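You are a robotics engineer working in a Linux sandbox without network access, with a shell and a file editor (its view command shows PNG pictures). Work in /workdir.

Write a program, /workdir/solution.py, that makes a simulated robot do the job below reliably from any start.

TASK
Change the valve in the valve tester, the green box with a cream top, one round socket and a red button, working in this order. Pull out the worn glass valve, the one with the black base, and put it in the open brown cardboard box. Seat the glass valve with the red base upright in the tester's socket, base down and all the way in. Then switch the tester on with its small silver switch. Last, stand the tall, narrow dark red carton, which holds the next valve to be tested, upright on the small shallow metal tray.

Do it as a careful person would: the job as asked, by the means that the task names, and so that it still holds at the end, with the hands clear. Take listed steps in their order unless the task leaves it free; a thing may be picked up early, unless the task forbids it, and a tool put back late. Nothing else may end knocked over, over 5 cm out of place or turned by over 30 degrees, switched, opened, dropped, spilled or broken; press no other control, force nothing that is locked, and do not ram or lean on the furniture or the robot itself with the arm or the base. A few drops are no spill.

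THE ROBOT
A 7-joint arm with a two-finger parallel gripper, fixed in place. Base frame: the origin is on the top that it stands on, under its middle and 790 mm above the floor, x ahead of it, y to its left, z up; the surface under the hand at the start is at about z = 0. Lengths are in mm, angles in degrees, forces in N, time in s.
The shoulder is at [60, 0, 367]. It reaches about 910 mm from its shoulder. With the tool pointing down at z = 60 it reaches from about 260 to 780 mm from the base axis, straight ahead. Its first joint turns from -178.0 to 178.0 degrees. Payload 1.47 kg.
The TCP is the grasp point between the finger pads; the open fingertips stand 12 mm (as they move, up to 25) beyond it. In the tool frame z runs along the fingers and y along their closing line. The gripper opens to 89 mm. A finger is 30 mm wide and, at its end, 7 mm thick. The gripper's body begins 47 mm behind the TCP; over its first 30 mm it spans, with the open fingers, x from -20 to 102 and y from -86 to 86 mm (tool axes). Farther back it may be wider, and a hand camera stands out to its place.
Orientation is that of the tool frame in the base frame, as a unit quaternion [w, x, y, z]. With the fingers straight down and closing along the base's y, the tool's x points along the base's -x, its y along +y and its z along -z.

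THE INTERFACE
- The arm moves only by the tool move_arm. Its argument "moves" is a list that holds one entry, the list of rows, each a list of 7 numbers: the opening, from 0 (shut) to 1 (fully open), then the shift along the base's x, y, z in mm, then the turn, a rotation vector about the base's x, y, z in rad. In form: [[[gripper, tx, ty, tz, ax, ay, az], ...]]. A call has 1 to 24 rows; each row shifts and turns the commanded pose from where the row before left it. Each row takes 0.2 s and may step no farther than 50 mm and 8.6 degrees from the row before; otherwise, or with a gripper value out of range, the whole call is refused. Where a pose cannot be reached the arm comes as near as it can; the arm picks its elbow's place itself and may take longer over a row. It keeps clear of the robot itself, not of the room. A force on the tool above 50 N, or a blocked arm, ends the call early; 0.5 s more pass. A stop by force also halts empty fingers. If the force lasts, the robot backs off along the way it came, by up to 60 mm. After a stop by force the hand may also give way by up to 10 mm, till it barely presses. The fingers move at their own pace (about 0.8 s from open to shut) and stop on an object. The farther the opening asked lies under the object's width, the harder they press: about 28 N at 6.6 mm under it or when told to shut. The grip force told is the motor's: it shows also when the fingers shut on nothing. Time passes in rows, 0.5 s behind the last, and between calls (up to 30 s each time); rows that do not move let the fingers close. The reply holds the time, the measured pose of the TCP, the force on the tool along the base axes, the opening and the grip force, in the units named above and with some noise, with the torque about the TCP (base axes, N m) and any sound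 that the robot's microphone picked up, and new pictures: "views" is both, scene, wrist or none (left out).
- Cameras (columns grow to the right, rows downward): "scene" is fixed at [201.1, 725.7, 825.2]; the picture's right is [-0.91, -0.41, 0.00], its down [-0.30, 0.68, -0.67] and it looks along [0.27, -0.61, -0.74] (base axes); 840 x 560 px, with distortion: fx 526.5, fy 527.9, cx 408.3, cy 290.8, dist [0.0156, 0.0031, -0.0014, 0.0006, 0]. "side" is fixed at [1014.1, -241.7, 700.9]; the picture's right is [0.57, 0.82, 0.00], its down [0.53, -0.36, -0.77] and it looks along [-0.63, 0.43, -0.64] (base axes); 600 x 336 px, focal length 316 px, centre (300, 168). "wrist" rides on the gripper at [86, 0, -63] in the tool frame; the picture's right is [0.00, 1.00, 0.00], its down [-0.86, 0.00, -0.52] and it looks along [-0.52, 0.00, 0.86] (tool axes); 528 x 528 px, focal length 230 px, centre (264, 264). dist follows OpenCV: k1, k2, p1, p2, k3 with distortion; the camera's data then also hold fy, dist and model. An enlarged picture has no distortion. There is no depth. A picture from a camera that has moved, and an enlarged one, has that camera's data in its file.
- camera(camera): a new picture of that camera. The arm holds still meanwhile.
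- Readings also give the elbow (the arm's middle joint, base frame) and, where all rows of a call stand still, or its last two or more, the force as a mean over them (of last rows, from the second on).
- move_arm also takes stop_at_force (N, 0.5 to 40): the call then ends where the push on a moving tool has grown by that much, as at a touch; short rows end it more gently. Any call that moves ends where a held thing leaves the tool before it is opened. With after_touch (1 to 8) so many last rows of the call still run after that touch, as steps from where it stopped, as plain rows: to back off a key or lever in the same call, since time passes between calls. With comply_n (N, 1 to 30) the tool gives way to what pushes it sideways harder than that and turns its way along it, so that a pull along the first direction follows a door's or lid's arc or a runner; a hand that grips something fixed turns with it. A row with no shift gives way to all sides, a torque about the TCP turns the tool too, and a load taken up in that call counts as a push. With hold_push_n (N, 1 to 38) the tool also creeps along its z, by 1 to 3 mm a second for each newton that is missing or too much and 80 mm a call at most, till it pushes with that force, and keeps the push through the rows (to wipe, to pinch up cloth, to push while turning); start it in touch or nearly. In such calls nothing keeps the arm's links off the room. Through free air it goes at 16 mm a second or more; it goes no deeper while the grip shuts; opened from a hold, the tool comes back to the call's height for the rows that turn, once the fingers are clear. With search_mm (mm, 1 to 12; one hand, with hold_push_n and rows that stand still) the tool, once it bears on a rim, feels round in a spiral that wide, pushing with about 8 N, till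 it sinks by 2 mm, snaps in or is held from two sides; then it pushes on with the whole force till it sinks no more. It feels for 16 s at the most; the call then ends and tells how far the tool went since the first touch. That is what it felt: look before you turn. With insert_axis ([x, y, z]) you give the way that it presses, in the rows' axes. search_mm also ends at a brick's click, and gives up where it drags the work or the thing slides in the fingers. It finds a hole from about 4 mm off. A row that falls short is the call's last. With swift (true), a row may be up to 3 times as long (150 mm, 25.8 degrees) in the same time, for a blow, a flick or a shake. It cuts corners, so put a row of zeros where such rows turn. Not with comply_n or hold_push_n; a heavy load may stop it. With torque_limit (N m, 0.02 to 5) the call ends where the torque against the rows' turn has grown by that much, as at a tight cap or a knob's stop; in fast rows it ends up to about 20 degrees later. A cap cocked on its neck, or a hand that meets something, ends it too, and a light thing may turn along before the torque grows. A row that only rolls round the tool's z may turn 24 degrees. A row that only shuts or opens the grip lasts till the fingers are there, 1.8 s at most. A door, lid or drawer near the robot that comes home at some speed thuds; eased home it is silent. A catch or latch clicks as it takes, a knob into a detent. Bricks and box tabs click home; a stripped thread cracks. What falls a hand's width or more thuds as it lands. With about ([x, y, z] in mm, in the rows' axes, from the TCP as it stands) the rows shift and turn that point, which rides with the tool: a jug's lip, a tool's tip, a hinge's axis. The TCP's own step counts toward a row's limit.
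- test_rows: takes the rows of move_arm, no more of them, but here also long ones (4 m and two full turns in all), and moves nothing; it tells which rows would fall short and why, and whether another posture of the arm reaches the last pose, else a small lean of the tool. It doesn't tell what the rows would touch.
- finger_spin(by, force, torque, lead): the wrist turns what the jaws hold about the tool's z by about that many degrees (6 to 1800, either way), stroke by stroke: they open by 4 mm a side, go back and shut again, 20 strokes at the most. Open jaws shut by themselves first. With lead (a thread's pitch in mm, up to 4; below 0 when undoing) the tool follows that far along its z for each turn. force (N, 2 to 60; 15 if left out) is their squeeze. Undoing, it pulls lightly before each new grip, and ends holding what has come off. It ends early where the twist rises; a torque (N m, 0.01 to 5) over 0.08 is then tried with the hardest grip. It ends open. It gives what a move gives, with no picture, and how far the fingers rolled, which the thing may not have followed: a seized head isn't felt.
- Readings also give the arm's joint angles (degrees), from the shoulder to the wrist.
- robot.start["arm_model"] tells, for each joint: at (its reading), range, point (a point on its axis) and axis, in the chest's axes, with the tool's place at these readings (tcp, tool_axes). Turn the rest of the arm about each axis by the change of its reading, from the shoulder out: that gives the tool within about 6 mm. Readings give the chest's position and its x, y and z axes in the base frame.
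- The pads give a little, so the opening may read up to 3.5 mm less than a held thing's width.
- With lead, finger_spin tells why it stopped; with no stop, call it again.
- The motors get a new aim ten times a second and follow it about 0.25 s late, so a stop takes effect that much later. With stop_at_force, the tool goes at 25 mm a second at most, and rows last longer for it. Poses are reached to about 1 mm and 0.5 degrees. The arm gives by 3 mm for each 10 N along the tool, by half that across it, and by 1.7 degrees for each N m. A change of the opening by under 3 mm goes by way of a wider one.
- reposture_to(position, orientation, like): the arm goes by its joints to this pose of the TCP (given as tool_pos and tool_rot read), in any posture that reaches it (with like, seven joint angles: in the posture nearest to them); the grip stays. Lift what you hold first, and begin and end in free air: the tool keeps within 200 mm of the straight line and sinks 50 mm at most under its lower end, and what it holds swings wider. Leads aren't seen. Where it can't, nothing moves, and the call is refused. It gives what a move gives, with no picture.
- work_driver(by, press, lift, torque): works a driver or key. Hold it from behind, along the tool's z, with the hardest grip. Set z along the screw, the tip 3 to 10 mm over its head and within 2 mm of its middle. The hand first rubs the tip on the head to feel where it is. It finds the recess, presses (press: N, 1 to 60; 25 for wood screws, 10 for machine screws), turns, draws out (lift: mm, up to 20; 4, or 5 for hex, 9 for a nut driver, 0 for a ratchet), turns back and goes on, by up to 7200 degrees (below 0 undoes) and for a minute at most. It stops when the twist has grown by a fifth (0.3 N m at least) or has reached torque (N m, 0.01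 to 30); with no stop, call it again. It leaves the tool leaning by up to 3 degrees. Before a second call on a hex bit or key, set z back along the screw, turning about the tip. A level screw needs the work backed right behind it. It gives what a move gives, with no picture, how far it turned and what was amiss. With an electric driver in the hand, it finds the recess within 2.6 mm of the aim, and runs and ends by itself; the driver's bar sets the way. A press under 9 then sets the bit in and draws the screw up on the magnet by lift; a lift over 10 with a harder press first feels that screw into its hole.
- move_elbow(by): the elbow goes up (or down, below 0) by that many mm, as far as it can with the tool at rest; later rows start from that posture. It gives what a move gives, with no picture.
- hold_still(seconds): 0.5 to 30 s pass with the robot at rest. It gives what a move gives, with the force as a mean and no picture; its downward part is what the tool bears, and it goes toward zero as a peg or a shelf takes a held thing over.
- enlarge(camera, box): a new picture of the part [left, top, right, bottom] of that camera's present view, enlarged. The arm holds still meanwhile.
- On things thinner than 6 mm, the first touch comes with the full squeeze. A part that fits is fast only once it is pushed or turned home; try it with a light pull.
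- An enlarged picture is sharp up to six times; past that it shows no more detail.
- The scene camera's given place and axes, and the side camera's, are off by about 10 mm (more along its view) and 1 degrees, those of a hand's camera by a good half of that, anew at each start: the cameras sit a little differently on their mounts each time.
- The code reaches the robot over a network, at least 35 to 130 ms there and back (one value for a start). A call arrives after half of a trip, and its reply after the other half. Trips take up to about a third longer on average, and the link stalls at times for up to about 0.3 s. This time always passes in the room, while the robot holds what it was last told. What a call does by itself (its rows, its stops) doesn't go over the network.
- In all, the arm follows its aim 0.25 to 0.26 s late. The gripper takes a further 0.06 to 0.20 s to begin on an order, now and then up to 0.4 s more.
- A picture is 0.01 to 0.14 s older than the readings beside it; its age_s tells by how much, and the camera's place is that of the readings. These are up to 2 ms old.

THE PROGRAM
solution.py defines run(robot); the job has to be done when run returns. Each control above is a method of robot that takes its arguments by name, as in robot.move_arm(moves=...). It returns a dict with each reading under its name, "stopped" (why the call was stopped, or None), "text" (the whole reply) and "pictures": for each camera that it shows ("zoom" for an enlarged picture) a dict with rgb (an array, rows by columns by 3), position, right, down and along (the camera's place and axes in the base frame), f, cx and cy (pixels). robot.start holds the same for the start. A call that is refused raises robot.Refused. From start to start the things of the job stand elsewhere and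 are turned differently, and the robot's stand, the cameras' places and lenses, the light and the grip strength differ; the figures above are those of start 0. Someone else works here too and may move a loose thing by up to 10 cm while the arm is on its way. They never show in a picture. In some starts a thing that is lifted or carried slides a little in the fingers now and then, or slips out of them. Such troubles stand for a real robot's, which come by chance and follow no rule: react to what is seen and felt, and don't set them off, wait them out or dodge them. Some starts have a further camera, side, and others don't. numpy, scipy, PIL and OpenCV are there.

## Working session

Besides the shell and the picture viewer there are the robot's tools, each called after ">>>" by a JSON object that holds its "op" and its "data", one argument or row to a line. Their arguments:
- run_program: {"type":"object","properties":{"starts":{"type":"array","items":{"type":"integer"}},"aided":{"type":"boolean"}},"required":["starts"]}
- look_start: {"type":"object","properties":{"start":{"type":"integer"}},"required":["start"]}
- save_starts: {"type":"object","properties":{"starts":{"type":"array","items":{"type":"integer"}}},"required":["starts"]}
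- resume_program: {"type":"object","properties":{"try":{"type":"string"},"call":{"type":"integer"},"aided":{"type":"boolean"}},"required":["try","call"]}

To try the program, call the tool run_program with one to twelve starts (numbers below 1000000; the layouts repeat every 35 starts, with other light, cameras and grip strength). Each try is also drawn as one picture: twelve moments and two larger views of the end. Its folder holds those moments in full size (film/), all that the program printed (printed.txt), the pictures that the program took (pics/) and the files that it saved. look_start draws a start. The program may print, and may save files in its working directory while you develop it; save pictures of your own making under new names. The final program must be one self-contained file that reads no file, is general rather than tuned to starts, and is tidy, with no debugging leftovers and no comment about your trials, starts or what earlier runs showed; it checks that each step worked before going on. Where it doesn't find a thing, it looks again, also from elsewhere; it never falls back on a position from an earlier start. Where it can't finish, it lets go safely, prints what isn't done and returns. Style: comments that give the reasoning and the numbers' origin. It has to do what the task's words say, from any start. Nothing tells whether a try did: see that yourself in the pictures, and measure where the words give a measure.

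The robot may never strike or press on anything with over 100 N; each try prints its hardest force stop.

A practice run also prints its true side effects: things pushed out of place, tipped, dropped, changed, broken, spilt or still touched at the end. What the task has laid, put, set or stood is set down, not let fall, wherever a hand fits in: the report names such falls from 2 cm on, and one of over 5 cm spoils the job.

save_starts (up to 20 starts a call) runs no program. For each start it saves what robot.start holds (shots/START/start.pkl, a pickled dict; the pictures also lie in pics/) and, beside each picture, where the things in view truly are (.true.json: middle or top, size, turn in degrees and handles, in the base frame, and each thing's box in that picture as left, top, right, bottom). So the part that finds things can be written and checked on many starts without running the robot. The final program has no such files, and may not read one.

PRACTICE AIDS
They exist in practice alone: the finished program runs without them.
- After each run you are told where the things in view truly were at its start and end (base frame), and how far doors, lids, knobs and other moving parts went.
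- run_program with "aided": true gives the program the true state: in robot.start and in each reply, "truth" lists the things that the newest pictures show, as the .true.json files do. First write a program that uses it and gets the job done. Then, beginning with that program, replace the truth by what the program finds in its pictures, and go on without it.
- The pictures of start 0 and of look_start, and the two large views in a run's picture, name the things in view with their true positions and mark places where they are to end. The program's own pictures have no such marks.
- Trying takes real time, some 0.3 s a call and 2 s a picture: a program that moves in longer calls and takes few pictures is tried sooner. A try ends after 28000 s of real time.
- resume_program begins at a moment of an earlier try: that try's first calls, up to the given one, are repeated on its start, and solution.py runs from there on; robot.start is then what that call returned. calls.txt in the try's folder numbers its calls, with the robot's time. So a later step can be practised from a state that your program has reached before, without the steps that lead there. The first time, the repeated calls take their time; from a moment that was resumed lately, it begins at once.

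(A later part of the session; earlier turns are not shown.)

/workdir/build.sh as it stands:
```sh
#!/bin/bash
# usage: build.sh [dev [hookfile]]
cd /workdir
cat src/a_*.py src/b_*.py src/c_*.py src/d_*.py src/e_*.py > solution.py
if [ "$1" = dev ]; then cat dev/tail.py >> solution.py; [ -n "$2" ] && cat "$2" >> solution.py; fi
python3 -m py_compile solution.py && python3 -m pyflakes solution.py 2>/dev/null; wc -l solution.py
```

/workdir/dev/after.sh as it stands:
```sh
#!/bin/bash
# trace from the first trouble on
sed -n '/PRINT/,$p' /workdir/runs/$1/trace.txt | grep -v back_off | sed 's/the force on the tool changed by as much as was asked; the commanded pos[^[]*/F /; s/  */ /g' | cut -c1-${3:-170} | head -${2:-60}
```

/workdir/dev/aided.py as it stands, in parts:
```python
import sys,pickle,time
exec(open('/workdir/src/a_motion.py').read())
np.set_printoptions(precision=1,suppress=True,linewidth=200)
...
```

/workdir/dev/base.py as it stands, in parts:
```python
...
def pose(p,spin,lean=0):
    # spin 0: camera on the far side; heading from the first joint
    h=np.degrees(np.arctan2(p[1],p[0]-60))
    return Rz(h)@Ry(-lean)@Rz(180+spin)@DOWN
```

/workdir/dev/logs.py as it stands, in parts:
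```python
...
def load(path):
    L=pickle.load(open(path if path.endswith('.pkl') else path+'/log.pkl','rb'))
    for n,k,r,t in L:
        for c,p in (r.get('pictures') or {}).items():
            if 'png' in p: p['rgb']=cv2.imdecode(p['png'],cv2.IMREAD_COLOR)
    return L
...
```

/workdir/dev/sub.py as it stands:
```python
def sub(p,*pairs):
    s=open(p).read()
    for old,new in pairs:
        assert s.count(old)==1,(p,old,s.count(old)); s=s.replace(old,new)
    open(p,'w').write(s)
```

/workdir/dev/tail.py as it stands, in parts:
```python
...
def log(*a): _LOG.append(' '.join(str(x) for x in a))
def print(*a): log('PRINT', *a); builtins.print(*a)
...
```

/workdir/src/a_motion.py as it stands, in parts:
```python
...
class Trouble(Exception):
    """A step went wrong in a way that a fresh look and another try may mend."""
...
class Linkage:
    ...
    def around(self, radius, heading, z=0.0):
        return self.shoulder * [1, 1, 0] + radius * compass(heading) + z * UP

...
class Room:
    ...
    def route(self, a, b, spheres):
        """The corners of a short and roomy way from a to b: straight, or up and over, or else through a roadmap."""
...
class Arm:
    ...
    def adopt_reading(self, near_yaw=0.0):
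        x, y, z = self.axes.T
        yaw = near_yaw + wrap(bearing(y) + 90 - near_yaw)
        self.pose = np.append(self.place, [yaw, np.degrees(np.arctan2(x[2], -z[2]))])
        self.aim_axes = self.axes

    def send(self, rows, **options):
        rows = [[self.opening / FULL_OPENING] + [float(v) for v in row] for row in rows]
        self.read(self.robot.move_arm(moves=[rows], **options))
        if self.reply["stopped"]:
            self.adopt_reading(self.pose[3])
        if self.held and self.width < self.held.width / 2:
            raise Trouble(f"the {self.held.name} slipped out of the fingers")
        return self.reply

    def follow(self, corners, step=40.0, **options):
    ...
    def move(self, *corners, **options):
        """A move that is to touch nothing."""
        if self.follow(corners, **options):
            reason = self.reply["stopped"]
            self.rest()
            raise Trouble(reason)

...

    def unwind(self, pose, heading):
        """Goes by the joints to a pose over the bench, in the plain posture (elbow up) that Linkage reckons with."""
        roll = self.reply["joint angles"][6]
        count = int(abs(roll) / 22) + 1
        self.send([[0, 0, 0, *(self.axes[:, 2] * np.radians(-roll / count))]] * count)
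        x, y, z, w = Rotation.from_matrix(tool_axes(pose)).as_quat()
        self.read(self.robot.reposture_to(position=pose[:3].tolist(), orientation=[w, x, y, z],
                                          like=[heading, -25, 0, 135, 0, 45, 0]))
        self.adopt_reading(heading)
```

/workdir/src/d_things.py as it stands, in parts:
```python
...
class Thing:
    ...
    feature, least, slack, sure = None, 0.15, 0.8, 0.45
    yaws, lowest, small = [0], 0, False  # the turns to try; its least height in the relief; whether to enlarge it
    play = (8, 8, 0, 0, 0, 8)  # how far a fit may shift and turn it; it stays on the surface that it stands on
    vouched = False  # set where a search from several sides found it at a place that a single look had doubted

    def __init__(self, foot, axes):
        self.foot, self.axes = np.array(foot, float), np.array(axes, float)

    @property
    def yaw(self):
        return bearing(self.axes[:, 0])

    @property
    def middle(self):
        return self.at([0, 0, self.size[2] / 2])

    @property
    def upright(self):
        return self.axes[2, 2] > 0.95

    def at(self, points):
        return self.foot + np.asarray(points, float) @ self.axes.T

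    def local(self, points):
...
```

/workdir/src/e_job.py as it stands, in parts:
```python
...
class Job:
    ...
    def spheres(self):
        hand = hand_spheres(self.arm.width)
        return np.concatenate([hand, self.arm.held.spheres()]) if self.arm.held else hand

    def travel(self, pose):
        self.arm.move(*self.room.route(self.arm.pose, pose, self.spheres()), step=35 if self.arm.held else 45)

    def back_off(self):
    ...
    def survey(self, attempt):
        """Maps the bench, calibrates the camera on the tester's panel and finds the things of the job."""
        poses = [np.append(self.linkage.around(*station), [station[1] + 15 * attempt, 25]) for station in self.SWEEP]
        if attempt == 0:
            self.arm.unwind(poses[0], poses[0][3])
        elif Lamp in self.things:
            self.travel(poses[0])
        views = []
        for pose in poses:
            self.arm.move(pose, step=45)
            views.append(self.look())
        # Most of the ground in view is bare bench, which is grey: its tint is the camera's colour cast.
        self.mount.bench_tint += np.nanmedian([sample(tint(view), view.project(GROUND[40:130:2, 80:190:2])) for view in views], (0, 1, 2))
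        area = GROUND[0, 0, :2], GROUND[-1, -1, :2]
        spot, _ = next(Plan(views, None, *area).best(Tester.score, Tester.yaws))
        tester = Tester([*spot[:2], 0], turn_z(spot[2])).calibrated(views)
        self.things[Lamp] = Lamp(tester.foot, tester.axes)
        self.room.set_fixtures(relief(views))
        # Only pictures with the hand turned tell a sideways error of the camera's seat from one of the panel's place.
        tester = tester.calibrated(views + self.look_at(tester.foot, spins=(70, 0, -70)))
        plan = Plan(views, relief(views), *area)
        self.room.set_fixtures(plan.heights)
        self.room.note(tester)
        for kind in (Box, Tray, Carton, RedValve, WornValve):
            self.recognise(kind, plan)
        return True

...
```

```bash
cd /workdir; cat dev/hook_drop.py; python3 - <<'E'
import sys; sys.path.insert(0,'dev')
from sub import sub
sub('src/a_motion.py',
('''            self.adopt_reading(self.pose[3])
        if self.held and self.width < self.held.width / 2:
''','''            self.adopt_reading(self.pose[3])
            if "blocked" in self.reply["stopped"]:
                raise Trouble("the arm has met something")
        if self.held and self.width < self.held.width / 2:
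'''),
('''    def unwind(self, pose, heading):
        """Goes by the joints to a pose over the bench, in the plain posture (elbow up) that Linkage reckons with."""
''','''    @property
    def flipped(self):
        """Passing a straight wrist, the forearm may spin half round; planned poses twist it by 110 degrees at most."""
        return abs(self.reply["joint angles"][4]) > 120

    def unwind(self, pose):
        """Goes by the joints to a pose over the bench, in the plain posture (elbow up) that Linkage reckons with."""
'''),
('''like=[heading, -25, 0, 135, 0, 45, 0]))
        self.adopt_reading(heading)''','''like=[pose[3], -25, 0, 135, 0, 45, 0]))
        self.adopt_reading(pose[3])'''))
sub('src/e_job.py',
('''    def travel(self, pose):
        self.arm.move(*self.room.route(self.arm.pose, pose, self.spheres()), step=35 if self.arm.held else 45)
''','''    def station(self, number, spin=0.0):
        """A pose of the sweep. At a pitch of 25 the camera looks about straight down."""
        return np.append(self.linkage.around(*self.SWEEP[number]), [self.SWEEP[number][1] + spin, 25])

    def travel(self, pose):
        arm = self.arm
        step = 35 if arm.held else 45
        if arm.flipped:
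            arm.move(*self.room.route(arm.pose, self.station(0), self.spheres()), step=step)
            arm.unwind(self.station(0))
        arm.move(*self.room.route(arm.pose, pose, self.spheres()), step=step)
'''),
('''        poses = [np.append(self.linkage.around(*station), [station[1] + 15 * attempt, 25]) for station in self.SWEEP]
        if attempt == 0:
            self.arm.unwind(poses[0], poses[0][3])
''','''        poses = [self.station(number, 15 * attempt) for number in range(len(self.SWEEP))]
        if attempt == 0:
            self.arm.unwind(poses[0])
'''))
E
python3 dev/calls.py runs/016_start46 108 122 | cut -c1-160; python3 - <<'E'
import pickle
L=pickle.load(open('/workdir/runs/016_start46/log.pkl','rb'))
for i in range(108,160): print(i,L[i][3],L[i][2]['joint angles'],L[i][2]['tool_pos'])
E
```

```text
def HOOK(rb):
    so=[t for t in rb.start['truth'] if t['name']=='mailing carton']
    key=int(so[0]['centre'][0]) if so else 0
    plan={430:(WornValve,.55,20),456:(WornValve,.08,20),452:(RedValve,.0,25),390:(RedValve,.5,20),397:(Carton,.0,28),425:(Carton,.3,25),406:(Carton,.0,-28),382:(RedValve,.0,-22)}
    which=plan.get(key); log('HOOK',key,which); put=Job.put; done=[]
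    def put2(self,place):
        arm=self.arm
        if which and type(arm.held) is which[0] and not done:
            done.append(1); pose=raised(self.plan_put(arm.held,place)[1],place.hover)
            P=between([arm.pose]+self.room.route(arm.pose,pose,self.spheres()),30,7); P=list(P[:int(which[1]*len(P))])
            p=(P[-1] if P else arm.pose).copy(); p[4]+=which[2]
            arm.follow(P+[p]); arm.opening=60; h=arm.held; arm.held=None; arm.send([[0]*6]); arm.held=h; arm.grip(0)
        return put(self,place)
    Job.put=put2
108  move_arm 1 rows g0.67 d[0. 0. 0.] [557.8, 75.9, 136.3] [0.1, 0.0, 0.1] 60.0 0.0 210.5  
109  move_arm 1 rows g0.00 d[0. 0. 0.] [557.8, 75.8, 136.3] [0.8, -0.2, -0.4] 0.3 18.0 211.9  
110 back_off hold_still  [557.8, 75.8, 136.3] [-0.2, 0.0, 0.0] 0.3 17.6 214.5  
111 back_off move_arm 3 rows g0.00 d[ 0.  0. 48.] [558.6, 76.1, 185.7] [0.3, -0.1, 0.6] 0.3 18.0 215.8  
112 back_off move_arm 1 rows g1.00 d[0. 0. 0.] [558.9, 76.2, 184.7] [0.0, -0.6, -0.3] 88.8 0.1 217.6  
113 look_at move_arm 11 rows g1.00 d[-111.6  -13.5   55. ] [445.8, 62.8, 239.8] [-0.7, 0.0, -0.2] 88.8 0.0 223.2  
114 look_at move_arm 2 rows g1.00 d[0. 0. 0.] [446.2, 62.7, 239.9] [0.1, -0.4, -0.1] 88.8 0.1 224.1  
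115 look_at move_arm 4 rows g1.00 d[10.5 71.3  0. ] [457.4, 133.6, 240.9] [0.9, -0.3, -0.3] 88.8 0.0 227.9  
116 look_at move_arm 2 rows g1.00 d[0. 0. 0.] [457.3, 133.4, 240.5] [-0.3, -0.2, 0.5] 88.8 0.1 228.9  
117 look_at move_arm 5 rows g1.00 d[-62.9 -18.    0. ] [394.9, 115.1, 240.4] [0.2, -0.3, -0.7] 88.8 0.0 232.5  
118 look_at move_arm 2 rows g1.00 d[0. 0. 0.] [395.0, 115.2, 240.4] [0.2, -0.3, -1.3] 88.8 0.2 233.5  
119 look_at move_arm 9 rows g1.00 d[ 45.  -85.3 -40. ] [438.6, 29.2, 199.6] [-0.6, 0.3, -0.3] 88.8 0.0 237.7  
120 look_at move_arm 2 rows g1.00 d[0. 0. 0.] [438.8, 29.2, 199.7] [-0.1, -0.9, -0.4] 88.8 0.0 238.7  
121 look_at move_arm 6 rows g1.00 d[ 39.7 -33.7   0. ] [477.9, -4.4, 200.7] [1.0, 0.3, 0.6] 88.8 0.1 242.4  
122 look_at move_arm 2 rows g1.00 d[0. 0. 0.] [478.2, -4.0, 200.6] [-0.1, -0.4, 1.1] 88.8 0.0 243.4  
108  [52.4, 27.8, -37.0, 126.6, -25.1, 27.6, 102.3] [557.8, 75.9, 136.3]
109  [52.4, 27.8, -37.0, 126.6, -25.1, 27.6, 102.3] [557.8, 75.8, 136.3]
110 back_off [52.4, 27.8, -37.0, 126.6, -25.1, 27.6, 102.3] [557.8, 75.8, 136.3]
111 back_off [54.5, 20.4, -38.9, 126.1, -26.7, 34.8, 100.5] [558.6, 76.1, 185.7]
112 back_off [54.4, 20.6, -38.8, 126.0, -26.7, 34.7, 100.6] [558.9, 76.2, 184.7]
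113 look_at [55.1, -20.5, -47.3, 150.1, -25.9, 35.6, 20.2] [445.8, 62.8, 239.8]
114 look_at [55.2, -20.4, -47.3, 150.0, -25.9, 35.6, 20.3] [446.2, 62.7, 239.9]
115 look_at [55.1, -16.4, -41.1, 154.7, -32.1, 16.7, 24.6] [457.4, 133.6, 240.9]
116 look_at [55.1, -16.4, -41.2, 154.8, -32.1, 16.5, 24.6] [457.3, 133.4, 240.5]
117 look_at [38.2, -27.7, -19.5, 163.9, -44.7, 27.0, 62.9] [394.9, 115.1, 240.4]
118 look_at [38.4, -27.6, -19.5, 163.8, -44.6, 27.0, 62.7] [395.0, 115.2, 240.4]
119 look_at [28.8, -13.2, -26.7, 159.5, -106.9, 18.5, 120.7] [438.6, 29.2, 199.6]
120 look_at [28.8, -13.2, -26.7, 159.5, -106.9, 18.4, 120.7] [438.8, 29.2, 199.7]
121 look_at [47.7, -8.6, -55.3, 156.3, -36.0, 6.3, 27.7] [477.9, -4.4, 200.7]
122 look_at [47.6, -8.5, -54.9, 156.0, -36.3, 7.0, 28.1] [478.2, -4.0, 200.6]
123 look_at [51.1, -31.0, -41.4, 165.9, -37.8, 32.1, 28.1] [361.1, 91.3, 202.5]
124 look_at [51.1, -30.9, -41.5, 165.8, -37.7, 32.1, 28.1] [361.3, 91.1, 202.4]
125 look_at [62.3, -26.7, -39.4, 163.1, -30.5, 33.7, 23.2] [340.9, 149.4, 199.7]
126 look_at [62.3, -26.8, -39.5, 163.2, -30.5, 33.6, 23.1] [340.9, 149.2, 199.7]
127 look_at [45.6, -28.8, -45.7, 162.6, -35.9, 35.6, 27.7] [376.4, 30.8, 199.5]
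128 look_at [45.6, -28.8, -45.7, 162.6, -35.9, 35.6, 27.6] [376.4, 30.7, 199.4]
129 look_at [48.3, 16.1, -37.6, 134.2, 42.5, 9.2, -32.0] [588.2, 56.0, 201.6]
130 look_at [48.1, 16.2, -37.4, 134.2, 42.6, 9.1, -32.1] [588.0, 56.2, 200.6]
131 look_at [55.5, 16.4, -38.1, 133.5, 36.0, 11.6, -26.2] [575.7, 126.7, 199.5]
132 look_at [55.5, 16.4, -38.0, 133.5, 36.0, 11.6, -26.2] [575.7, 126.6, 199.5]
133 look_at [-11.5, 10.5, 28.2, 152.8, 21.0, -22.7, -17.9] [538.9, 93.6, 199.5]
134 look_at [-11.5, 10.5, 28.2, 152.8, 20.8, -22.6, -17.8] [539.0, 93.7, 199.5]
135 look_at [-17.9, 9.6, 24.0, 152.9, 17.2, -21.7, -14.2] [549.4, 12.2, 203.0]
136 look_at [-17.8, 9.8, 23.9, 152.9, 17.3, -21.9, -14.4] [549.0, 11.8, 201.9]
137 look_at [25.2, 13.7, -24.3, 134.6, 22.1, 9.6, -16.0] [591.7, -15.1, 200.3]
138 look_at [25.1, 13.7, -24.2, 134.6, 22.1, 9.6, -16.0] [591.5, -15.0, 200.2]
139 take_Carton [69.2, 84.2, -64.4, 75.6, 14.9, 78.0, 110.0] [599.6, 116.9, 110.8]
140 confirm_Carton [69.1, 84.1, -64.4, 75.5, 14.9, 78.1, 109.9] [599.6, 116.9, 110.7]
141 take_Carton [69.1, 84.1, -64.4, 75.6, 14.9, 78.1, 109.9] [599.6, 116.8, 110.6]
142 take_Carton [69.1, 84.0, -64.4, 76.1, 14.8, 77.6, 109.7] [600.3, 113.5, 110.4]
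143 take_Carton [65.0, 90.5, -60.4, 69.0, 16.3, 76.7, 114.5] [600.4, 114.7, 40.8]
144 take_Carton [64.1, 90.9, -60.3, 67.6, 16.1, 77.8, 114.6] [601.0, 112.9, 40.0]
145 take_Carton [64.3, 90.8, -60.3, 67.9, 16.3, 77.4, 114.9] [601.2, 114.1, 39.8]
146 take_Carton [64.6, 90.9, -60.4, 68.3, 16.2, 77.3, 115.2] [600.3, 113.4, 40.3]
147 take_Carton [64.6, 90.9, -60.4, 68.3, 16.2, 77.2, 115.2] [600.5, 113.4, 40.5]
148 take_Carton [64.6, 90.9, -60.4, 68.3, 16.2, 77.2, 115.2] [600.5, 113.4, 40.5]
149 take_Carton [68.8, 84.4, -64.5, 75.3, 14.7, 78.3, 110.4] [600.3, 113.4, 110.4]
150 put [68.8, 84.3, -64.4, 75.4, 14.7, 78.2, 110.4] [600.3, 113.4, 110.6]
151 back_off [68.8, 84.3, -64.4, 75.4, 14.7, 78.2, 110.4] [600.3, 113.5, 110.5]
152 back_off [71.2, 77.4, -68.0, 78.8, 11.1, 80.9, 105.8] [599.5, 113.6, 184.4]
153 back_off [71.2, 77.4, -68.0, 78.8, 11.1, 80.9, 105.8] [599.6, 113.4, 184.5]
154 look_at [149.6, 7.0, -133.5, 149.2, 17.5, 9.9, -11.8] [512.0, 107.4, 241.0]
155 look_at [149.2, 7.0, -133.1, 149.2, 17.0, 9.9, -11.2] [512.3, 106.9, 241.1]
156 look_at [149.7, 6.9, -125.6, 146.8, 14.8, 14.1, -9.6] [492.8, 174.9, 240.1]
157 look_at [149.8, 6.8, -125.7, 146.8, 14.9, 14.1, -9.6] [492.9, 174.6, 240.1]
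158 look_at [136.3, 33.4, -105.0, 154.2, 104.7, 19.0, -76.9] [459.0, 136.9, 239.6]
159 look_at [136.3, 33.3, -105.0, 154.1, 104.5, 19.0, -76.7] [459.2, 137.3, 239.7]
```

```bash
cd /workdir; python3 - <<'E'
import sys; sys.path.insert(0,'dev')
from sub import sub
sub('src/a_motion.py',
('''        """Passing a straight wrist, the forearm may spin half round; planned poses twist it by 110 degrees at most."""
        return abs(self.reply["joint angles"][4]) > 120
''','''        """Passing a straight shoulder or wrist, a link may spin half round; planned poses twist one by 110 at most."""
        return max(abs(self.reply["joint angles"][joint]) for joint in (2, 4)) > 115
'''))
E
./build.sh dev dev/hook_drop.py
```

```text
1665 solution.py
```

>>> {"op": "run_program", "data": {
  "starts": [46,11,53,13,5,105],
  "aided": true
}}

```text
start 46: the program ran to its end; ended at 304 s after 162 calls; force stops 0; side effects: valvebox tipped; valvebox was dropped, not set down; picture: runs/017_start46/film.png
truly, at the start (base frame, mm): power valve middle [732.0, -53.0, 105.0], turned -45.0 degrees; mailing carton middle [397.0, 440.0, 50.0], turned -83.0 degrees; power valve middle [565.0, 297.0, 41.0], turned -151.0 degrees; valve tester socket top [732.0, -53.0, 63.0], turned -135.0 degrees; valve tester power switch middle [753.0, 68.0, 72.0], turned to -0.0 degrees (shut 0.0, open 50.0); boxed power valve middle [559.0, 75.0, 48.0], turned -60.0 degrees; parts tray middle [667.0, 130.0, 7.0], turned -53.0 degrees; metronome pendulum catch middle [446.0, 148.0, 202.0], turned to -0.0 degrees (shut 0.0, open 70.0); metronome pendulum middle [440.0, 154.0, 131.0], turned to 0.0 degrees (shut -28.0, open 28.0); metronome middle [471.0, 123.0, 105.0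], turned -135.0 degrees; metronome winding key middle [424.0, 71.0, 40.0], turned to -0.0 degrees (shut 0.0, open 360.0); soldering iron middle [412.0, 13.0, 43.0], turned -135.0 degrees
truly, at the end (base frame, mm): power valve middle [402.0, 436.0, 47.0], turned 51.0 degrees; mailing carton middle [397.0, 440.0, 50.0], turned -83.0 degrees; power valve middle [734.0, -51.0, 105.0], turned 144.0 degrees; valve tester socket top [732.0, -53.0, 63.0], turned -135.0 degrees; valve tester power switch middle [760.0, 60.0, 72.0], turned to 49.6 degrees (shut 0.0, open 50.0); boxed power valve middle [409.0, -68.0, 20.0], turned 51.0 degrees; parts tray middle [667.0, 130.0, 7.0], turned -53.0 degrees; soldering iron middle [412.0, 13.0, 43.0], turned -135.0 degrees; solder wire dispenser middle [371.0, -102.0, 31.0], turned -135.0 degrees; metronome winding key middle [424.0, 71.0, 40.0], turned to -0.0 degrees (shut 0.0, open 360.0); metronome middle [471.0, 123.0, 105.0], turned -135.0 degrees; soldering iron cord middle [581.0, -77.0, 11.0]; soldering station power switch middle [577.0, -155.0, 64.0], turned to -0.0 degrees (shut 0.0, open 50.0); metronome pendulum middle [440.0, 154.0, 131.0], turned to 0.0 degrees (shut -28.0, open 28.0); soldering station heat knob middle [527.0, -209.0, 62.0], turned to 0.0 degrees (shut 0.0, open 270.0); metronome pendulum catch middle [446.0, 148.0, 202.0], turned to -0.0 degrees (shut 0.0, open 70.0)
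truly, parts that move: valve tester power switch turns from 0 (shut) to 50 (open) degrees: -0 at the start, -0 to 50 on the way, 49.6 at the end; metronome pendulum catch turns from 0 (shut) to 70 (open) degrees: -0 at the start, -0 to -0 on the way, -0 at the end; metronome pendulum turns from -28 (shut) to 28 (open) degrees: 0 at the start, 0 to 0 on the way, 0 at the end; metronome winding key turns from 0 (shut) to 360 (open) degrees: -0 at the start, -0 to -0 on the way, -0 at the end; soldering station power switch turns from 0 (shut) to 50 (open) degrees: -0 at the start, -0 to -0 on the way, -0 at the end; soldering station heat knob turns from 0 (shut) to 270 (open) degrees: 0 at the start, 0 to 0 on the way, 0 at the end; valve tester test button slides from 0 (shut) to 2 (open) mm: -0 at the start, -0 to -0 on the way, -0 at the end; battery meter test button slides from 0 (shut) to 2 (open) mm: -0 at the start, -0 to -0 on the way, -0 at the end
Trying again: the dark red carton slipped out of the fingers
Trying again: it found no way there; nothing moved
Trying again: it found no way there; nothing moved
Trying again: it found no way there; nothing moved
Trying again: it found no way there; nothing moved
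Trying again: it found no way there; nothing moved
Trying again: it found no way there; nothing moved
Trying again: it found no way there; nothing moved
Trying again: it found no way there; nothing moved
Trying again: it found no way there; nothing moved
Trying again: row 1 steps farther than a row can; nothing moved
Not done: standing the carton on the tray

start 11: the program ran to its end; ended at 346 s after 162 calls; force stops 0; side effects: valvebox tipped; picture: runs/017_start11/film.png
truly, at the start (base frame, mm): power valve middle [732.0, -53.0, 105.0], turned -45.0 degrees; mailing carton middle [397.0, 440.0, 50.0], turned -83.0 degrees; power valve middle [565.0, 297.0, 41.0], turned -151.0 degrees; valve tester socket top [732.0, -53.0, 63.0], turned -135.0 degrees; valve tester power switch middle [753.0, 68.0, 72.0], turned to -0.0 degrees (shut 0.0, open 50.0); boxed power valve middle [559.0, 75.0, 48.0], turned -60.0 degrees; parts tray middle [667.0, 130.0, 7.0], turned -53.0 degrees; metronome pendulum catch middle [446.0, 148.0, 202.0], turned to -0.0 degrees (shut 0.0, open 70.0); metronome pendulum middle [440.0, 154.0, 131.0], turned to 0.0 degrees (shut -28.0, open 28.0)
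truly, at the end (base frame, mm): power valve middle [402.0, 436.0, 47.0], turned 44.0 degrees; mailing carton middle [397.0, 440.0, 50.0], turned -83.0 degrees; power valve middle [733.0, -52.0, 105.0], turned 148.0 degrees; valve tester socket top [732.0, -53.0, 63.0], turned -135.0 degrees; valve tester power switch middle [760.0, 60.0, 72.0], turned to 50.0 degrees (shut 0.0, open 50.0); boxed power valve middle [668.0, 133.0, 50.0], turned -8.0 degrees; parts tray middle [667.0, 130.0, 7.0], turned -53.0 degrees; valve tester test button middle [714.0, 36.0, 63.0], slid to -0.0 (shut 0.0, open 2.0); battery meter test button middle [724.0, 229.0, 29.0], slid to -0.0 (shut 0.0, open 2.0); battery meter middle [764.0, 227.0, 22.0], turned -135.0 degrees; radio microphone pack middle [650.0, 290.0, 28.0], turned -135.0 degrees; metronome pendulum catch middle [446.0, 148.0, 202.0], turned to -0.0 degrees (shut 0.0, open 70.0); valve tester middle [735.0, -14.0, 39.0], turned -135.0 degrees; metronome middle [471.0, 123.0, 105.0], turned -135.0 degrees; metronome pendulum middle [440.0, 154.0, 131.0], turned to 0.0 degrees (shut -28.0, open 28.0); radio microphone pack middle [700.0, 340.0, 28.0], turned -135.0 degrees
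truly, parts that move: valve tester power switch turns from 0 (shut) to 50 (open) degrees: -0 at the start, -0 to 50 on the way, 50 at the end; metronome pendulum catch turns from 0 (shut) to 70 (open) degrees: -0 at the start, -0 to -0 on the way, -0 at the end; metronome pendulum turns from -28 (shut) to 28 (open) degrees: 0 at the start, 0 to 0 on the way, 0 at the end; metronome winding key turns from 0 (shut) to 360 (open) degrees: -0 at the start, -0 to -0 on the way, -0 at the end; soldering station power switch turns from 0 (shut) to 50 (open) degrees: -0 at the start, -0 to -0 on the way, -0 at the end; soldering station heat knob turns from 0 (shut) to 270 (open) degrees: 0 at the start, 0 to 0 on the way, 0 at the end; valve tester test button slides from 0 (shut) to 2 (open) mm: -0 at the start, -0 to -0 on the way, -0 at the end; battery meter test button slides from 0 (shut) to 2 (open) mm: -0 at the start, -0 to -0 on the way, -0 at the end
Trying again: the dark red carton slipped out of the fingers
Trying again: the metal tray is no longer where it was
All steps are done.

start 53: the program ran to its end; ended at 366 s after 179 calls; force stops 0; side effects: none; picture: runs/017_start53/film.png
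truly, at the start (base frame, mm): power valve middle [732.0, -53.0, 105.0], turned -45.0 degrees; mailing carton middle [452.0, 504.0, 50.0], turned 87.0 degrees; power valve middle [527.0, 257.0, 41.0], turned -14.0 degrees; valve tester socket top [732.0, -53.0, 63.0], turned -135.0 degrees; valve tester power switch middle [753.0, 68.0, 72.0], turned to -0.0 degrees (shut 0.0, open 50.0); boxed power valve middle [604.0, 112.0, 48.0], turned 52.0 degrees; parts tray middle [691.0, 161.0, 7.0], turned -42.0 degrees; metronome pendulum catch middle [446.0, 148.0, 202.0], turned to -0.0 degrees (shut 0.0, open 70.0); metronome pendulum middle [440.0, 154.0, 131.0], turned to 0.0 degrees (shut -28.0, open 28.0); metronome middle [471.0, 123.0, 105.0], turned -135.0 degrees; soldering iron middle [412.0, 13.0, 43.0], turned -135.0 degrees; metronome winding key middle [424.0, 71.0, 40.0], turned to -0.0 degrees (shut 0.0, open 360.0); soldering station power switch middle [577.0, -155.0, 64.0], turned to -0.0 degrees (shut 0.0, open 50.0); valve tester test button middle [714.0, 36.0, 63.0], slid to -0.0 (shut 0.0, open 2.0); soldering iron cord middle [581.0, -77.0, 11.0]; soldering station heat knob middle [527.0, -209.0, 62.0], turned to 0.0 degrees (shut 0.0, open 270.0)
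truly, at the end (base frame, mm): power valve middle [452.0, 496.0, 47.0], turned 35.0 degrees; mailing carton middle [452.0, 504.0, 50.0], turned 87.0 degrees; power valve middle [733.0, -52.0, 105.0], turned 132.0 degrees; valve tester socket top [732.0, -53.0, 63.0], turned -135.0 degrees; valve tester power switch middle [760.0, 60.0, 72.0], turned to 50.0 degrees (shut 0.0, open 50.0); boxed power valve middle [690.0, 161.0, 50.0], turned 134.0 degrees; parts tray middle [691.0, 161.0, 7.0], turned -42.0 degrees; battery meter test button middle [724.0, 229.0, 29.0], slid to -0.0 (shut 0.0, open 2.0); valve tester test button middle [714.0, 36.0, 63.0], slid to -0.0 (shut 0.0, open 2.0); battery meter middle [764.0, 227.0, 22.0], turned -135.0 degrees; radio microphone pack middle [650.0, 290.0, 28.0], turned -135.0 degrees; valve tester middle [735.0, -14.0, 39.0], turned -135.0 degrees; radio microphone pack middle [700.0, 340.0, 28.0], turned -135.0 degrees; metronome pendulum catch middle [446.0, 148.0, 202.0], turned to -0.0 degrees (shut 0.0, open 70.0); metronome middle [471.0, 123.0, 105.0], turned -135.0 degrees; metronome pendulum middle [440.0, 154.0, 131.0], turned to 0.0 degrees (shut -28.0, open 28.0)
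truly, parts that move: valve tester power switch turns from 0 (shut) to 50 (open) degrees: -0 at the start, -0 to 50 on the way, 50 at the end; metronome pendulum catch turns from 0 (shut) to 70 (open) degrees: -0 at the start, -0 to -0 on the way, -0 at the end; metronome pendulum turns from -28 (shut) to 28 (open) degrees: 0 at the start, 0 to 0 on the way, 0 at the end; metronome winding key turns from 0 (shut) to 360 (open) degrees: -0 at the start, -0 to -0 on the way, -0 at the end; soldering station power switch turns from 0 (shut) to 50 (open) degrees: -0 at the start, -0 to -0 on the way, -0 at the end; valve tester test button slides from 0 (shut) to 2 (open) mm: -0 at the start, -0 to -0 on the way, -0 at the end; soldering station heat knob turns from 0 (shut) to 270 (open) degrees: 0 at the start, 0 to 0 on the way, 0 at the end; battery meter test button slides from 0 (shut) to 2 (open) mm: -0 at the start, -0 to -0 on the way, -0 at the end
Trying again: the valve with the red base slipped out of the fingers
All steps are done.

start 13: the program ran to its end; ended at 423 s after 217 calls; force stops 0; side effects: none; picture: runs/017_start13/film.png
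truly, at the start (base frame, mm): power valve middle [732.0, -53.0, 105.0], turned -45.0 degrees; mailing carton middle [425.0, 452.0, 50.0], turned -175.0 degrees; power valve middle [581.0, 249.0, 41.0], turned -104.0 degrees; valve tester socket top [732.0, -53.0, 63.0], turned -135.0 degrees; valve tester power switch middle [753.0, 68.0, 72.0], turned to -0.0 degrees (shut 0.0, open 50.0); boxed power valve middle [558.0, 62.0, 48.0], turned -46.0 degrees; parts tray middle [691.0, 161.0, 7.0], turned -42.0 degrees; metronome pendulum catch middle [446.0, 148.0, 202.0], turned to -0.0 degrees (shut 0.0, open 70.0); metronome pendulum middle [440.0, 154.0, 131.0], turned to 0.0 degrees (shut -28.0, open 28.0); soldering iron middle [412.0, 13.0, 43.0], turned -135.0 degrees; soldering station power switch middle [577.0, -155.0, 64.0], turned to -0.0 degrees (shut 0.0, open 50.0); soldering station heat knob middle [527.0, -209.0, 62.0], turned to 0.0 degrees (shut 0.0, open 270.0); metronome winding key middle [424.0, 71.0, 40.0], turned to -0.0 degrees (shut 0.0, open 360.0); solder wire dispenser middle [371.0, -102.0, 31.0], turned -135.0 degrees; metronome middle [471.0, 123.0, 105.0], turned -135.0 degrees; jack plug with its wire hooked on middle [235.0, -128.0, 88.0], turned -135.0 degrees
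truly, at the end (base frame, mm): power valve middle [424.0, 452.0, 47.0], turned 42.0 degrees; mailing carton middle [425.0, 452.0, 50.0], turned -175.0 degrees; power valve middle [733.0, -53.0, 105.0], turned -139.0 degrees; valve tester socket top [732.0, -53.0, 63.0], turned -135.0 degrees; valve tester power switch middle [760.0, 60.0, 72.0], turned to 50.0 degrees (shut 0.0, open 50.0); boxed power valve middle [690.0, 161.0, 50.0], turned -46.0 degrees; parts tray middle [691.0, 161.0, 7.0], turned -42.0 degrees; battery meter test button middle [724.0, 229.0, 29.0], slid to -0.0 (shut 0.0, open 2.0); valve tester test button middle [714.0, 36.0, 63.0], slid to -0.0 (shut 0.0, open 2.0); battery meter middle [764.0, 227.0, 22.0], turned -135.0 degrees; radio microphone pack middle [650.0, 290.0, 28.0], turned -135.0 degrees; valve tester middle [735.0, -14.0, 39.0], turned -135.0 degrees; radio microphone pack middle [700.0, 340.0, 28.0], turned -135.0 degrees; metronome pendulum catch middle [446.0, 148.0, 202.0], turned to -0.0 degrees (shut 0.0, open 70.0); metronome middle [471.0, 123.0, 105.0], turned -135.0 degrees; metronome pendulum middle [440.0, 154.0, 131.0], turned to -0.0 degrees (shut -28.0, open 28.0)
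truly, parts that move: valve tester power switch turns from 0 (shut) to 50 (open) degrees: -0 at the start, -0 to 50 on the way, 50 at the end; metronome pendulum catch turns from 0 (shut) to 70 (open) degrees: -0 at the start, -0 to -0 on the way, -0 at the end; metronome pendulum turns from -28 (shut) to 28 (open) degrees: 0 at the start, 0 to 0 on the way, -0 at the end; soldering station power switch turns from 0 (shut) to 50 (open) degrees: -0 at the start, -0 to -0 on the way, -0 at the end; soldering station heat knob turns from 0 (shut) to 270 (open) degrees: 0 at the start, 0 to 0 on the way, 0 at the end; metronome winding key turns from 0 (shut) to 360 (open) degrees: -0 at the start, -0 to -0 on the way, -0 at the end; valve tester test button slides from 0 (shut) to 2 (open) mm: -0 at the start, -0 to -0 on the way, -0 at the end; battery meter test button slides from 0 (shut) to 2 (open) mm: -0 at the start, -0 to -0 on the way, -0 at the end
Trying again: the dark red carton slipped out of the fingers
All steps are done.

start 5: the program ran to its end; ended at 354 s after 166 calls; force stops 0; side effects: none; picture: runs/017_start5/film.png
truly, at the start (base frame, mm): power valve middle [732.0, -53.0, 105.0], turned -45.0 degrees; mailing carton middle [456.0, 472.0, 50.0], turned 14.0 degrees; power valve middle [517.0, 205.0, 41.0], turned 63.0 degrees; valve tester socket top [732.0, -53.0, 63.0], turned -135.0 degrees; valve tester power switch middle [753.0, 68.0, 72.0], turned to -0.0 degrees (shut 0.0, open 50.0); boxed power valve middle [589.0, 18.0, 48.0], turned 9.0 degrees; parts tray middle [691.0, 161.0, 7.0], turned -42.0 degrees; metronome pendulum catch middle [446.0, 148.0, 202.0], turned to -0.0 degrees (shut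 0.0, open 70.0); metronome pendulum middle [440.0, 154.0, 131.0], turned to 0.0 degrees (shut -28.0, open 28.0); metronome middle [471.0, 123.0, 105.0], turned -135.0 degrees; metronome winding key middle [424.0, 71.0, 40.0], turned to -0.0 degrees (shut 0.0, open 360.0); soldering iron middle [412.0, 13.0, 43.0], turned -135.0 degrees; jack plug with its wire hooked on middle [235.0, -128.0, 88.0], turned -135.0 degrees; solder wire dispenser middle [371.0, -102.0, 31.0], turned -135.0 degrees; spring vice sprung jaw middle [218.0, -135.0, 77.0], slid to 0.5 (shut 0.0, open 16.0); soldering iron cord middle [581.0, -77.0, 11.0]
truly, at the end (base frame, mm): power valve middle [461.0, 511.0, 21.0], turned -31.0 degrees; mailing carton middle [456.0, 472.0, 50.0], turned 14.0 degrees; power valve middle [732.0, -53.0, 105.0], turned -111.0 degrees; valve tester socket top [732.0, -53.0, 63.0], turned -135.0 degrees; valve tester power switch middle [760.0, 60.0, 72.0], turned to 50.0 degrees (shut 0.0, open 50.0); boxed power valve middle [690.0, 161.0, 50.0], turned 135.0 degrees; parts tray middle [691.0, 161.0, 7.0], turned -42.0 degrees; battery meter test button middle [724.0, 229.0, 29.0], slid to -0.0 (shut 0.0, open 2.0); valve tester test button middle [714.0, 36.0, 63.0], slid to -0.0 (shut 0.0, open 2.0); battery meter middle [764.0, 227.0, 22.0], turned -135.0 degrees; radio microphone pack middle [650.0, 290.0, 28.0], turned -135.0 degrees; valve tester middle [735.0, -14.0, 39.0], turned -135.0 degrees; radio microphone pack middle [700.0, 340.0, 28.0], turned -135.0 degrees; metronome pendulum catch middle [446.0, 148.0, 202.0], turned to -0.0 degrees (shut 0.0, open 70.0); metronome middle [471.0, 123.0, 105.0], turned -135.0 degrees; metronome pendulum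 middle [440.0, 154.0, 131.0], turned to 0.0 degrees (shut -28.0, open 28.0)
truly, parts that move: valve tester power switch turns from 0 (shut) to 50 (open) degrees: -0 at the start, -0 to 50 on the way, 50 at the end; metronome pendulum catch turns from 0 (shut) to 70 (open) degrees: -0 at the start, -0 to -0 on the way, -0 at the end; metronome pendulum turns from -28 (shut) to 28 (open) degrees: 0 at the start, 0 to 0 on the way, 0 at the end; metronome winding key turns from 0 (shut) to 360 (open) degrees: -0 at the start, -0 to -0 on the way, -0 at the end; spring vice sprung jaw slides from 0 (shut) to 16 (open) mm: 0.5 at the start, 0.5 to 0.5 on the way, 0.5 at the end; soldering station heat knob turns from 0 (shut) to 270 (open) degrees: 0 at the start, 0 to 0 on the way, 0 at the end; soldering station power switch turns from 0 (shut) to 50 (open) degrees: -0 at the start, -0 to -0 on the way, -0 at the end; valve tester test button slides from 0 (shut) to 2 (open) mm: -0 at the start, -0 to -0 on the way, -0 at the end
Trying again: the valve with the black base slipped out of the fingers
Trying again: the dark red carton is no longer where it was
All steps are done.

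start 105: the program ran to its end; ended at 301 s after 145 calls; force stops 0; side effects: none; picture: runs/017_start105/film.png
truly, at the start (base frame, mm): power valve middle [732.0, -53.0, 105.0], turned -45.0 degrees; mailing carton middle [406.0, 449.0, 50.0], turned -66.0 degrees; power valve middle [515.0, 224.0, 41.0], turned -153.0 degrees; valve tester socket top [732.0, -53.0, 63.0], turned -135.0 degrees; valve tester power switch middle [753.0, 68.0, 72.0], turned to -0.0 degrees (shut 0.0, open 50.0); boxed power valve middle [625.0, 99.0, 48.0], turned 45.0 degrees; parts tray middle [691.0, 161.0, 7.0], turned -42.0 degrees; fume extractor fan wheel middle [432.0, -346.0, 115.0], turned to 0.0 degrees (shut 0.0, open 360.0); fume extractor middle [431.0, -346.0, 101.0], turned -135.0 degrees; cable tag printer power switch middle [281.0, -411.0, 87.0], turned to -0.0 degrees (shut 0.0, open 50.0); soldering station heat knob middle [527.0, -209.0, 62.0], turned to 0.0 degrees (shut 0.0, open 270.0); fume extractor power switch middle [423.0, -274.0, 17.0], turned to -0.0 degrees (shut 0.0, open 50.0); jack plug with its wire hooked on middle [235.0, -128.0, 88.0], turned -135.0 degrees; spring vice sprung jaw middle [218.0, -135.0, 77.0], slid to 0.5 (shut 0.0, open 16.0); soldering station power switch middle [577.0, -155.0, 64.0], turned to -0.0 degrees (shut 0.0, open 50.0); cable tag printer print button middle [248.0, -445.0, 78.0], slid to -0.0 (shut 0.0, open 2.0)
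truly, at the end (base frame, mm): power valve middle [410.0, 446.0, 47.0], turned 51.0 degrees; mailing carton middle [406.0, 449.0, 50.0], turned -66.0 degrees; power valve middle [731.0, -53.0, 105.0], turned 46.0 degrees; valve tester socket top [732.0, -53.0, 63.0], turned -135.0 degrees; valve tester power switch middle [760.0, 60.0, 72.0], turned to 49.2 degrees (shut 0.0, open 50.0); boxed power valve middle [691.0, 161.0, 50.0], turned -136.0 degrees; parts tray middle [691.0, 161.0, 7.0], turned -42.0 degrees; battery meter test button middle [724.0, 229.0, 29.0], slid to -0.0 (shut 0.0, open 2.0); valve tester test button middle [714.0, 36.0, 63.0], slid to -0.0 (shut 0.0, open 2.0); radio microphone pack middle [650.0, 290.0, 28.0], turned -135.0 degrees; battery meter middle [764.0, 227.0, 22.0], turned -135.0 degrees; radio microphone pack middle [700.0, 340.0, 28.0], turned -135.0 degrees; metronome pendulum catch middle [446.0, 148.0, 202.0], turned to -0.0 degrees (shut 0.0, open 70.0); radio microphone pack middle [597.0, 343.0, 28.0], turned -135.0 degrees; metronome pendulum middle [440.0, 154.0, 131.0], turned to 0.0 degrees (shut -28.0, open 28.0); metronome middle [471.0, 123.0, 105.0], turned -135.0 degrees
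truly, parts that move: valve tester power switch turns from 0 (shut) to 50 (open) degrees: -0 at the start, -0 to 50 on the way, 49.2 at the end; fume extractor fan wheel turns from 0 (shut) to 360 (open) degrees: 0 at the start, 0 to 0 on the way, 0 at the end; cable tag printer power switch turns from 0 (shut) to 50 (open) degrees: -0 at the start, -0 to -0 on the way, -0 at the end; soldering station heat knob turns from 0 (shut) to 270 (open) degrees: 0 at the start, 0 to 0 on the way, 0 at the end; fume extractor power switch turns from 0 (shut) to 50 (open) degrees: -0 at the start, -0 to -0 on the way, -0 at the end; spring vice sprung jaw slides from 0 (shut) to 16 (open) mm: 0.5 at the start, 0.5 to 0.5 on the way, 0.5 at the end; soldering station power switch turns from 0 (shut) to 50 (open) degrees: -0 at the start, -0 to -0 on the way, -0 at the end; cable tag printer print button slides from 0 (shut) to 2 (open) mm: -0 at the start, -0 to -0 on the way, -0 at the end
Trying again: the dark red carton slipped out of the fingers
All steps are done.
```

```bash
cd /workdir; dev/after.sh 017_start46 40; python3 - <<'E'
import pickle
L=pickle.load(open('/workdir/runs/017_start46/log.pkl','rb'))
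for i in range(136,len(L)): print(i,L[i][0],L[i][3],L[i][2]['joint angles'],L[i][2]['tool_pos'],L[i][2]['width'],L[i][2].get('stopped'))
E
grep -n "reposture" runs/017_*/calls.txt | cut -c1-220
```

```text
PRINT Trying again: the dark red carton slipped out of the fingers
 fit 0.65 Carton[572.2 26.3 19. ] y0 t90 err[-0.2 0.5 0. ] tt90
 fit 0.65 Carton[572.2 26.3 19. ] y0 t90 err[-0.2 0.5 0. ] tt90
 fit 0.65 Carton[572.1 26.3 19. ] y0 t90 err[-0.3 0.5 0. ] tt90
 fit 0.65 Carton[477.4 20.7 19. ] y0 t90 err[-0.2 0.5 0. ] tt90
 fit 0.65 Carton[477.3 20.6 19. ] y0 t90 err[-0.3 0.5 0. ] tt90
 fit 0.65 Carton[477.4 20.6 19. ] y0 t90 err[-0.2 0.5 0. ] tt90
[122-121 t245 c2.5] recognise(Carton, Plan) -> Carton[572.1 26.3 19. ] y0 t90 err[-0.3 0.5 0. ] tt90 
[122-121 t245 c0.1] plan_take(Carton[572.1 26.3 19. ] y0 t90, Tray[665.8 130.2 0. ] y127 t0) -> (inf, None) 
[122-121 t245 c0.3] plan_take(Carton[572.1 26.3 19. ] y0 t90, Bench[524.7 23.5 0. ] y3 t0) -> (73.64, [527.2 23.6 39. 3.4 0. ]) 
 fit 0.97 Carton[571.6 26.2 19. ] y0 t90 err[-0.8 0.3 0. ] tt90
[123-123 t257 c0.1] confirm(Carton) -> [-0.5 -0.1 0. ] 
[122-130 t268 c0.1] take(Carton, [527.2 23.6 39. 3.4 0. ]) -> None 
[131-132 t272 c0.2] put(Bench[524.7 23.5 0. ] y3 t0) -> ! 
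PRINT Trying again: it found no way there; nothing moved
[133-134 t274 c0.2] put(Bench[524.2 23.3 0. ] y3 t0) -> ! 
PRINT Trying again: it found no way there; nothing moved
[135-136 t276 c0.2] put(Bench[524.2 23.3 0. ] y3 t0) -> ! 
PRINT Trying again: it found no way there; nothing moved
[137-138 t279 c0.2] put(Bench[524.2 23.3 0. ] y3 t0) -> ! 
PRINT Trying again: it found no way there; nothing moved
[139-140 t281 c0.2] put(Bench[524.2 23.3 0. ] y3 t0) -> ! 
PRINT Trying again: it found no way there; nothing moved
[141-142 t284 c0.1] put(Bench[524.2 23.3 0. ] y3 t0) -> ! 
PRINT Trying again: it found no way there; nothing moved
[143-144 t286 c0.2] put(Bench[524.2 23.3 0. ] y3 t0) -> ! 
PRINT Trying again: it found no way there; nothing moved
[145-146 t288 c0.2] put(Bench[524.2 23.3 0. ] y3 t0) -> ! 
PRINT Trying again: it found no way there; nothing moved
[147-148 t290 c0.2] put(Bench[524.2 23.3 0. ] y3 t0) -> ! 
PRINT Trying again: it found no way there; nothing moved
 STOP 150 stopped in row 1: F [437.3, -40.4, 108.8] [0.2, -0.6, -0.2] 38.1
PRINT Trying again: row 1 steps farther than a row can; nothing moved
PRINT Not done: standing the carton on the tray
real 839 clock 304
136 move_arm put [127.1, 48.8, -138.3, 151.3, 46.0, 50.4, 0.1] [437.4, -40.0, 349.4] 38.1 None
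137 move_arm put [127.1, 48.8, -138.3, 151.3, 46.0, 50.4, 0.1] [437.4, -40.0, 349.4] 38.1 None
138 move_arm put [127.1, 48.8, -138.4, 151.2, 45.9, 50.6, 0.1] [437.7, -39.8, 350.0] 38.1 None
139 move_arm put [127.1, 48.8, -138.4, 151.2, 45.9, 50.6, 0.1] [437.7, -39.9, 350.1] 38.1 None
140 move_arm put [127.2, 48.6, -138.6, 151.2, 46.0, 50.5, -0.5] [437.7, -39.9, 350.0] 38.1 None
141 move_arm put [127.2, 48.6, -138.6, 151.2, 46.0, 50.5, -0.5] [437.7, -39.9, 349.9] 38.1 None
142 move_arm put [127.0, 48.8, -138.3, 151.3, 46.0, 50.5, 0.1] [437.7, -39.9, 349.8] 38.1 None
143 move_arm put [127.0, 48.8, -138.3, 151.3, 46.0, 50.5, 0.1] [437.7, -39.9, 349.8] 38.1 None
144 move_arm put [127.0, 48.8, -138.3, 151.3, 46.0, 50.5, 0.1] [437.7, -39.9, 349.8] 38.1 None
145 move_arm put [127.0, 48.8, -138.3, 151.3, 46.0, 50.5, 0.1] [437.7, -39.9, 349.8] 38.1 None
146 move_arm put [127.0, 48.7, -138.1, 151.1, 46.0, 50.4, 0.2] [438.4, -39.4, 349.5] 38.1 None
147 move_arm put [127.0, 48.7, -138.1, 151.2, 46.0, 50.4, 0.2] [438.4, -39.4, 349.5] 38.1 None
148 move_arm put [127.0, 48.7, -138.1, 151.2, 46.0, 50.4, 0.2] [438.4, -39.4, 349.5] 38.1 None
149 move_arm  [118.6, -33.8, -112.4, 157.5, 59.5, -36.8, -26.4] [437.4, -40.5, 109.6] 38.1 None
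150 move_arm  [118.7, -34.0, -112.6, 157.5, 59.3, -37.0, -26.4] [437.3, -40.4, 108.8] 38.1 stopped in row 1: the force on the tool changed by as much as was asked; the commanded pose now lies on the row's line, as far along as the tool got
151 move_arm  [118.8, -34.1, -112.6, 157.5, 59.3, -37.0, -26.4] [437.4, -40.4, 108.8] 58.2 None
152 move_arm back_off [118.8, -34.1, -112.6, 157.5, 59.3, -37.0, -26.4] [437.4, -40.4, 108.7] 88.7 None
runs/017_start105/calls.txt:2:2 4.1 s reposture_to
runs/017_start11/calls.txt:2:2 4.3 s reposture_to
runs/017_start11/calls.txt:126:126 266.6 s reposture_to
runs/017_start13/calls.txt:2:2 4.3 s reposture_to
runs/017_start13/calls.txt:180:180 361.2 s reposture_to
runs/017_start46/calls.txt:2:2 4.2 s reposture_to
runs/017_start5/calls.txt:2:2 4.2 s reposture_to
runs/017_start53/calls.txt:2:2 4.9 s reposture_to
runs/017_start53/calls.txt:112:112 246.8 s reposture_to
```

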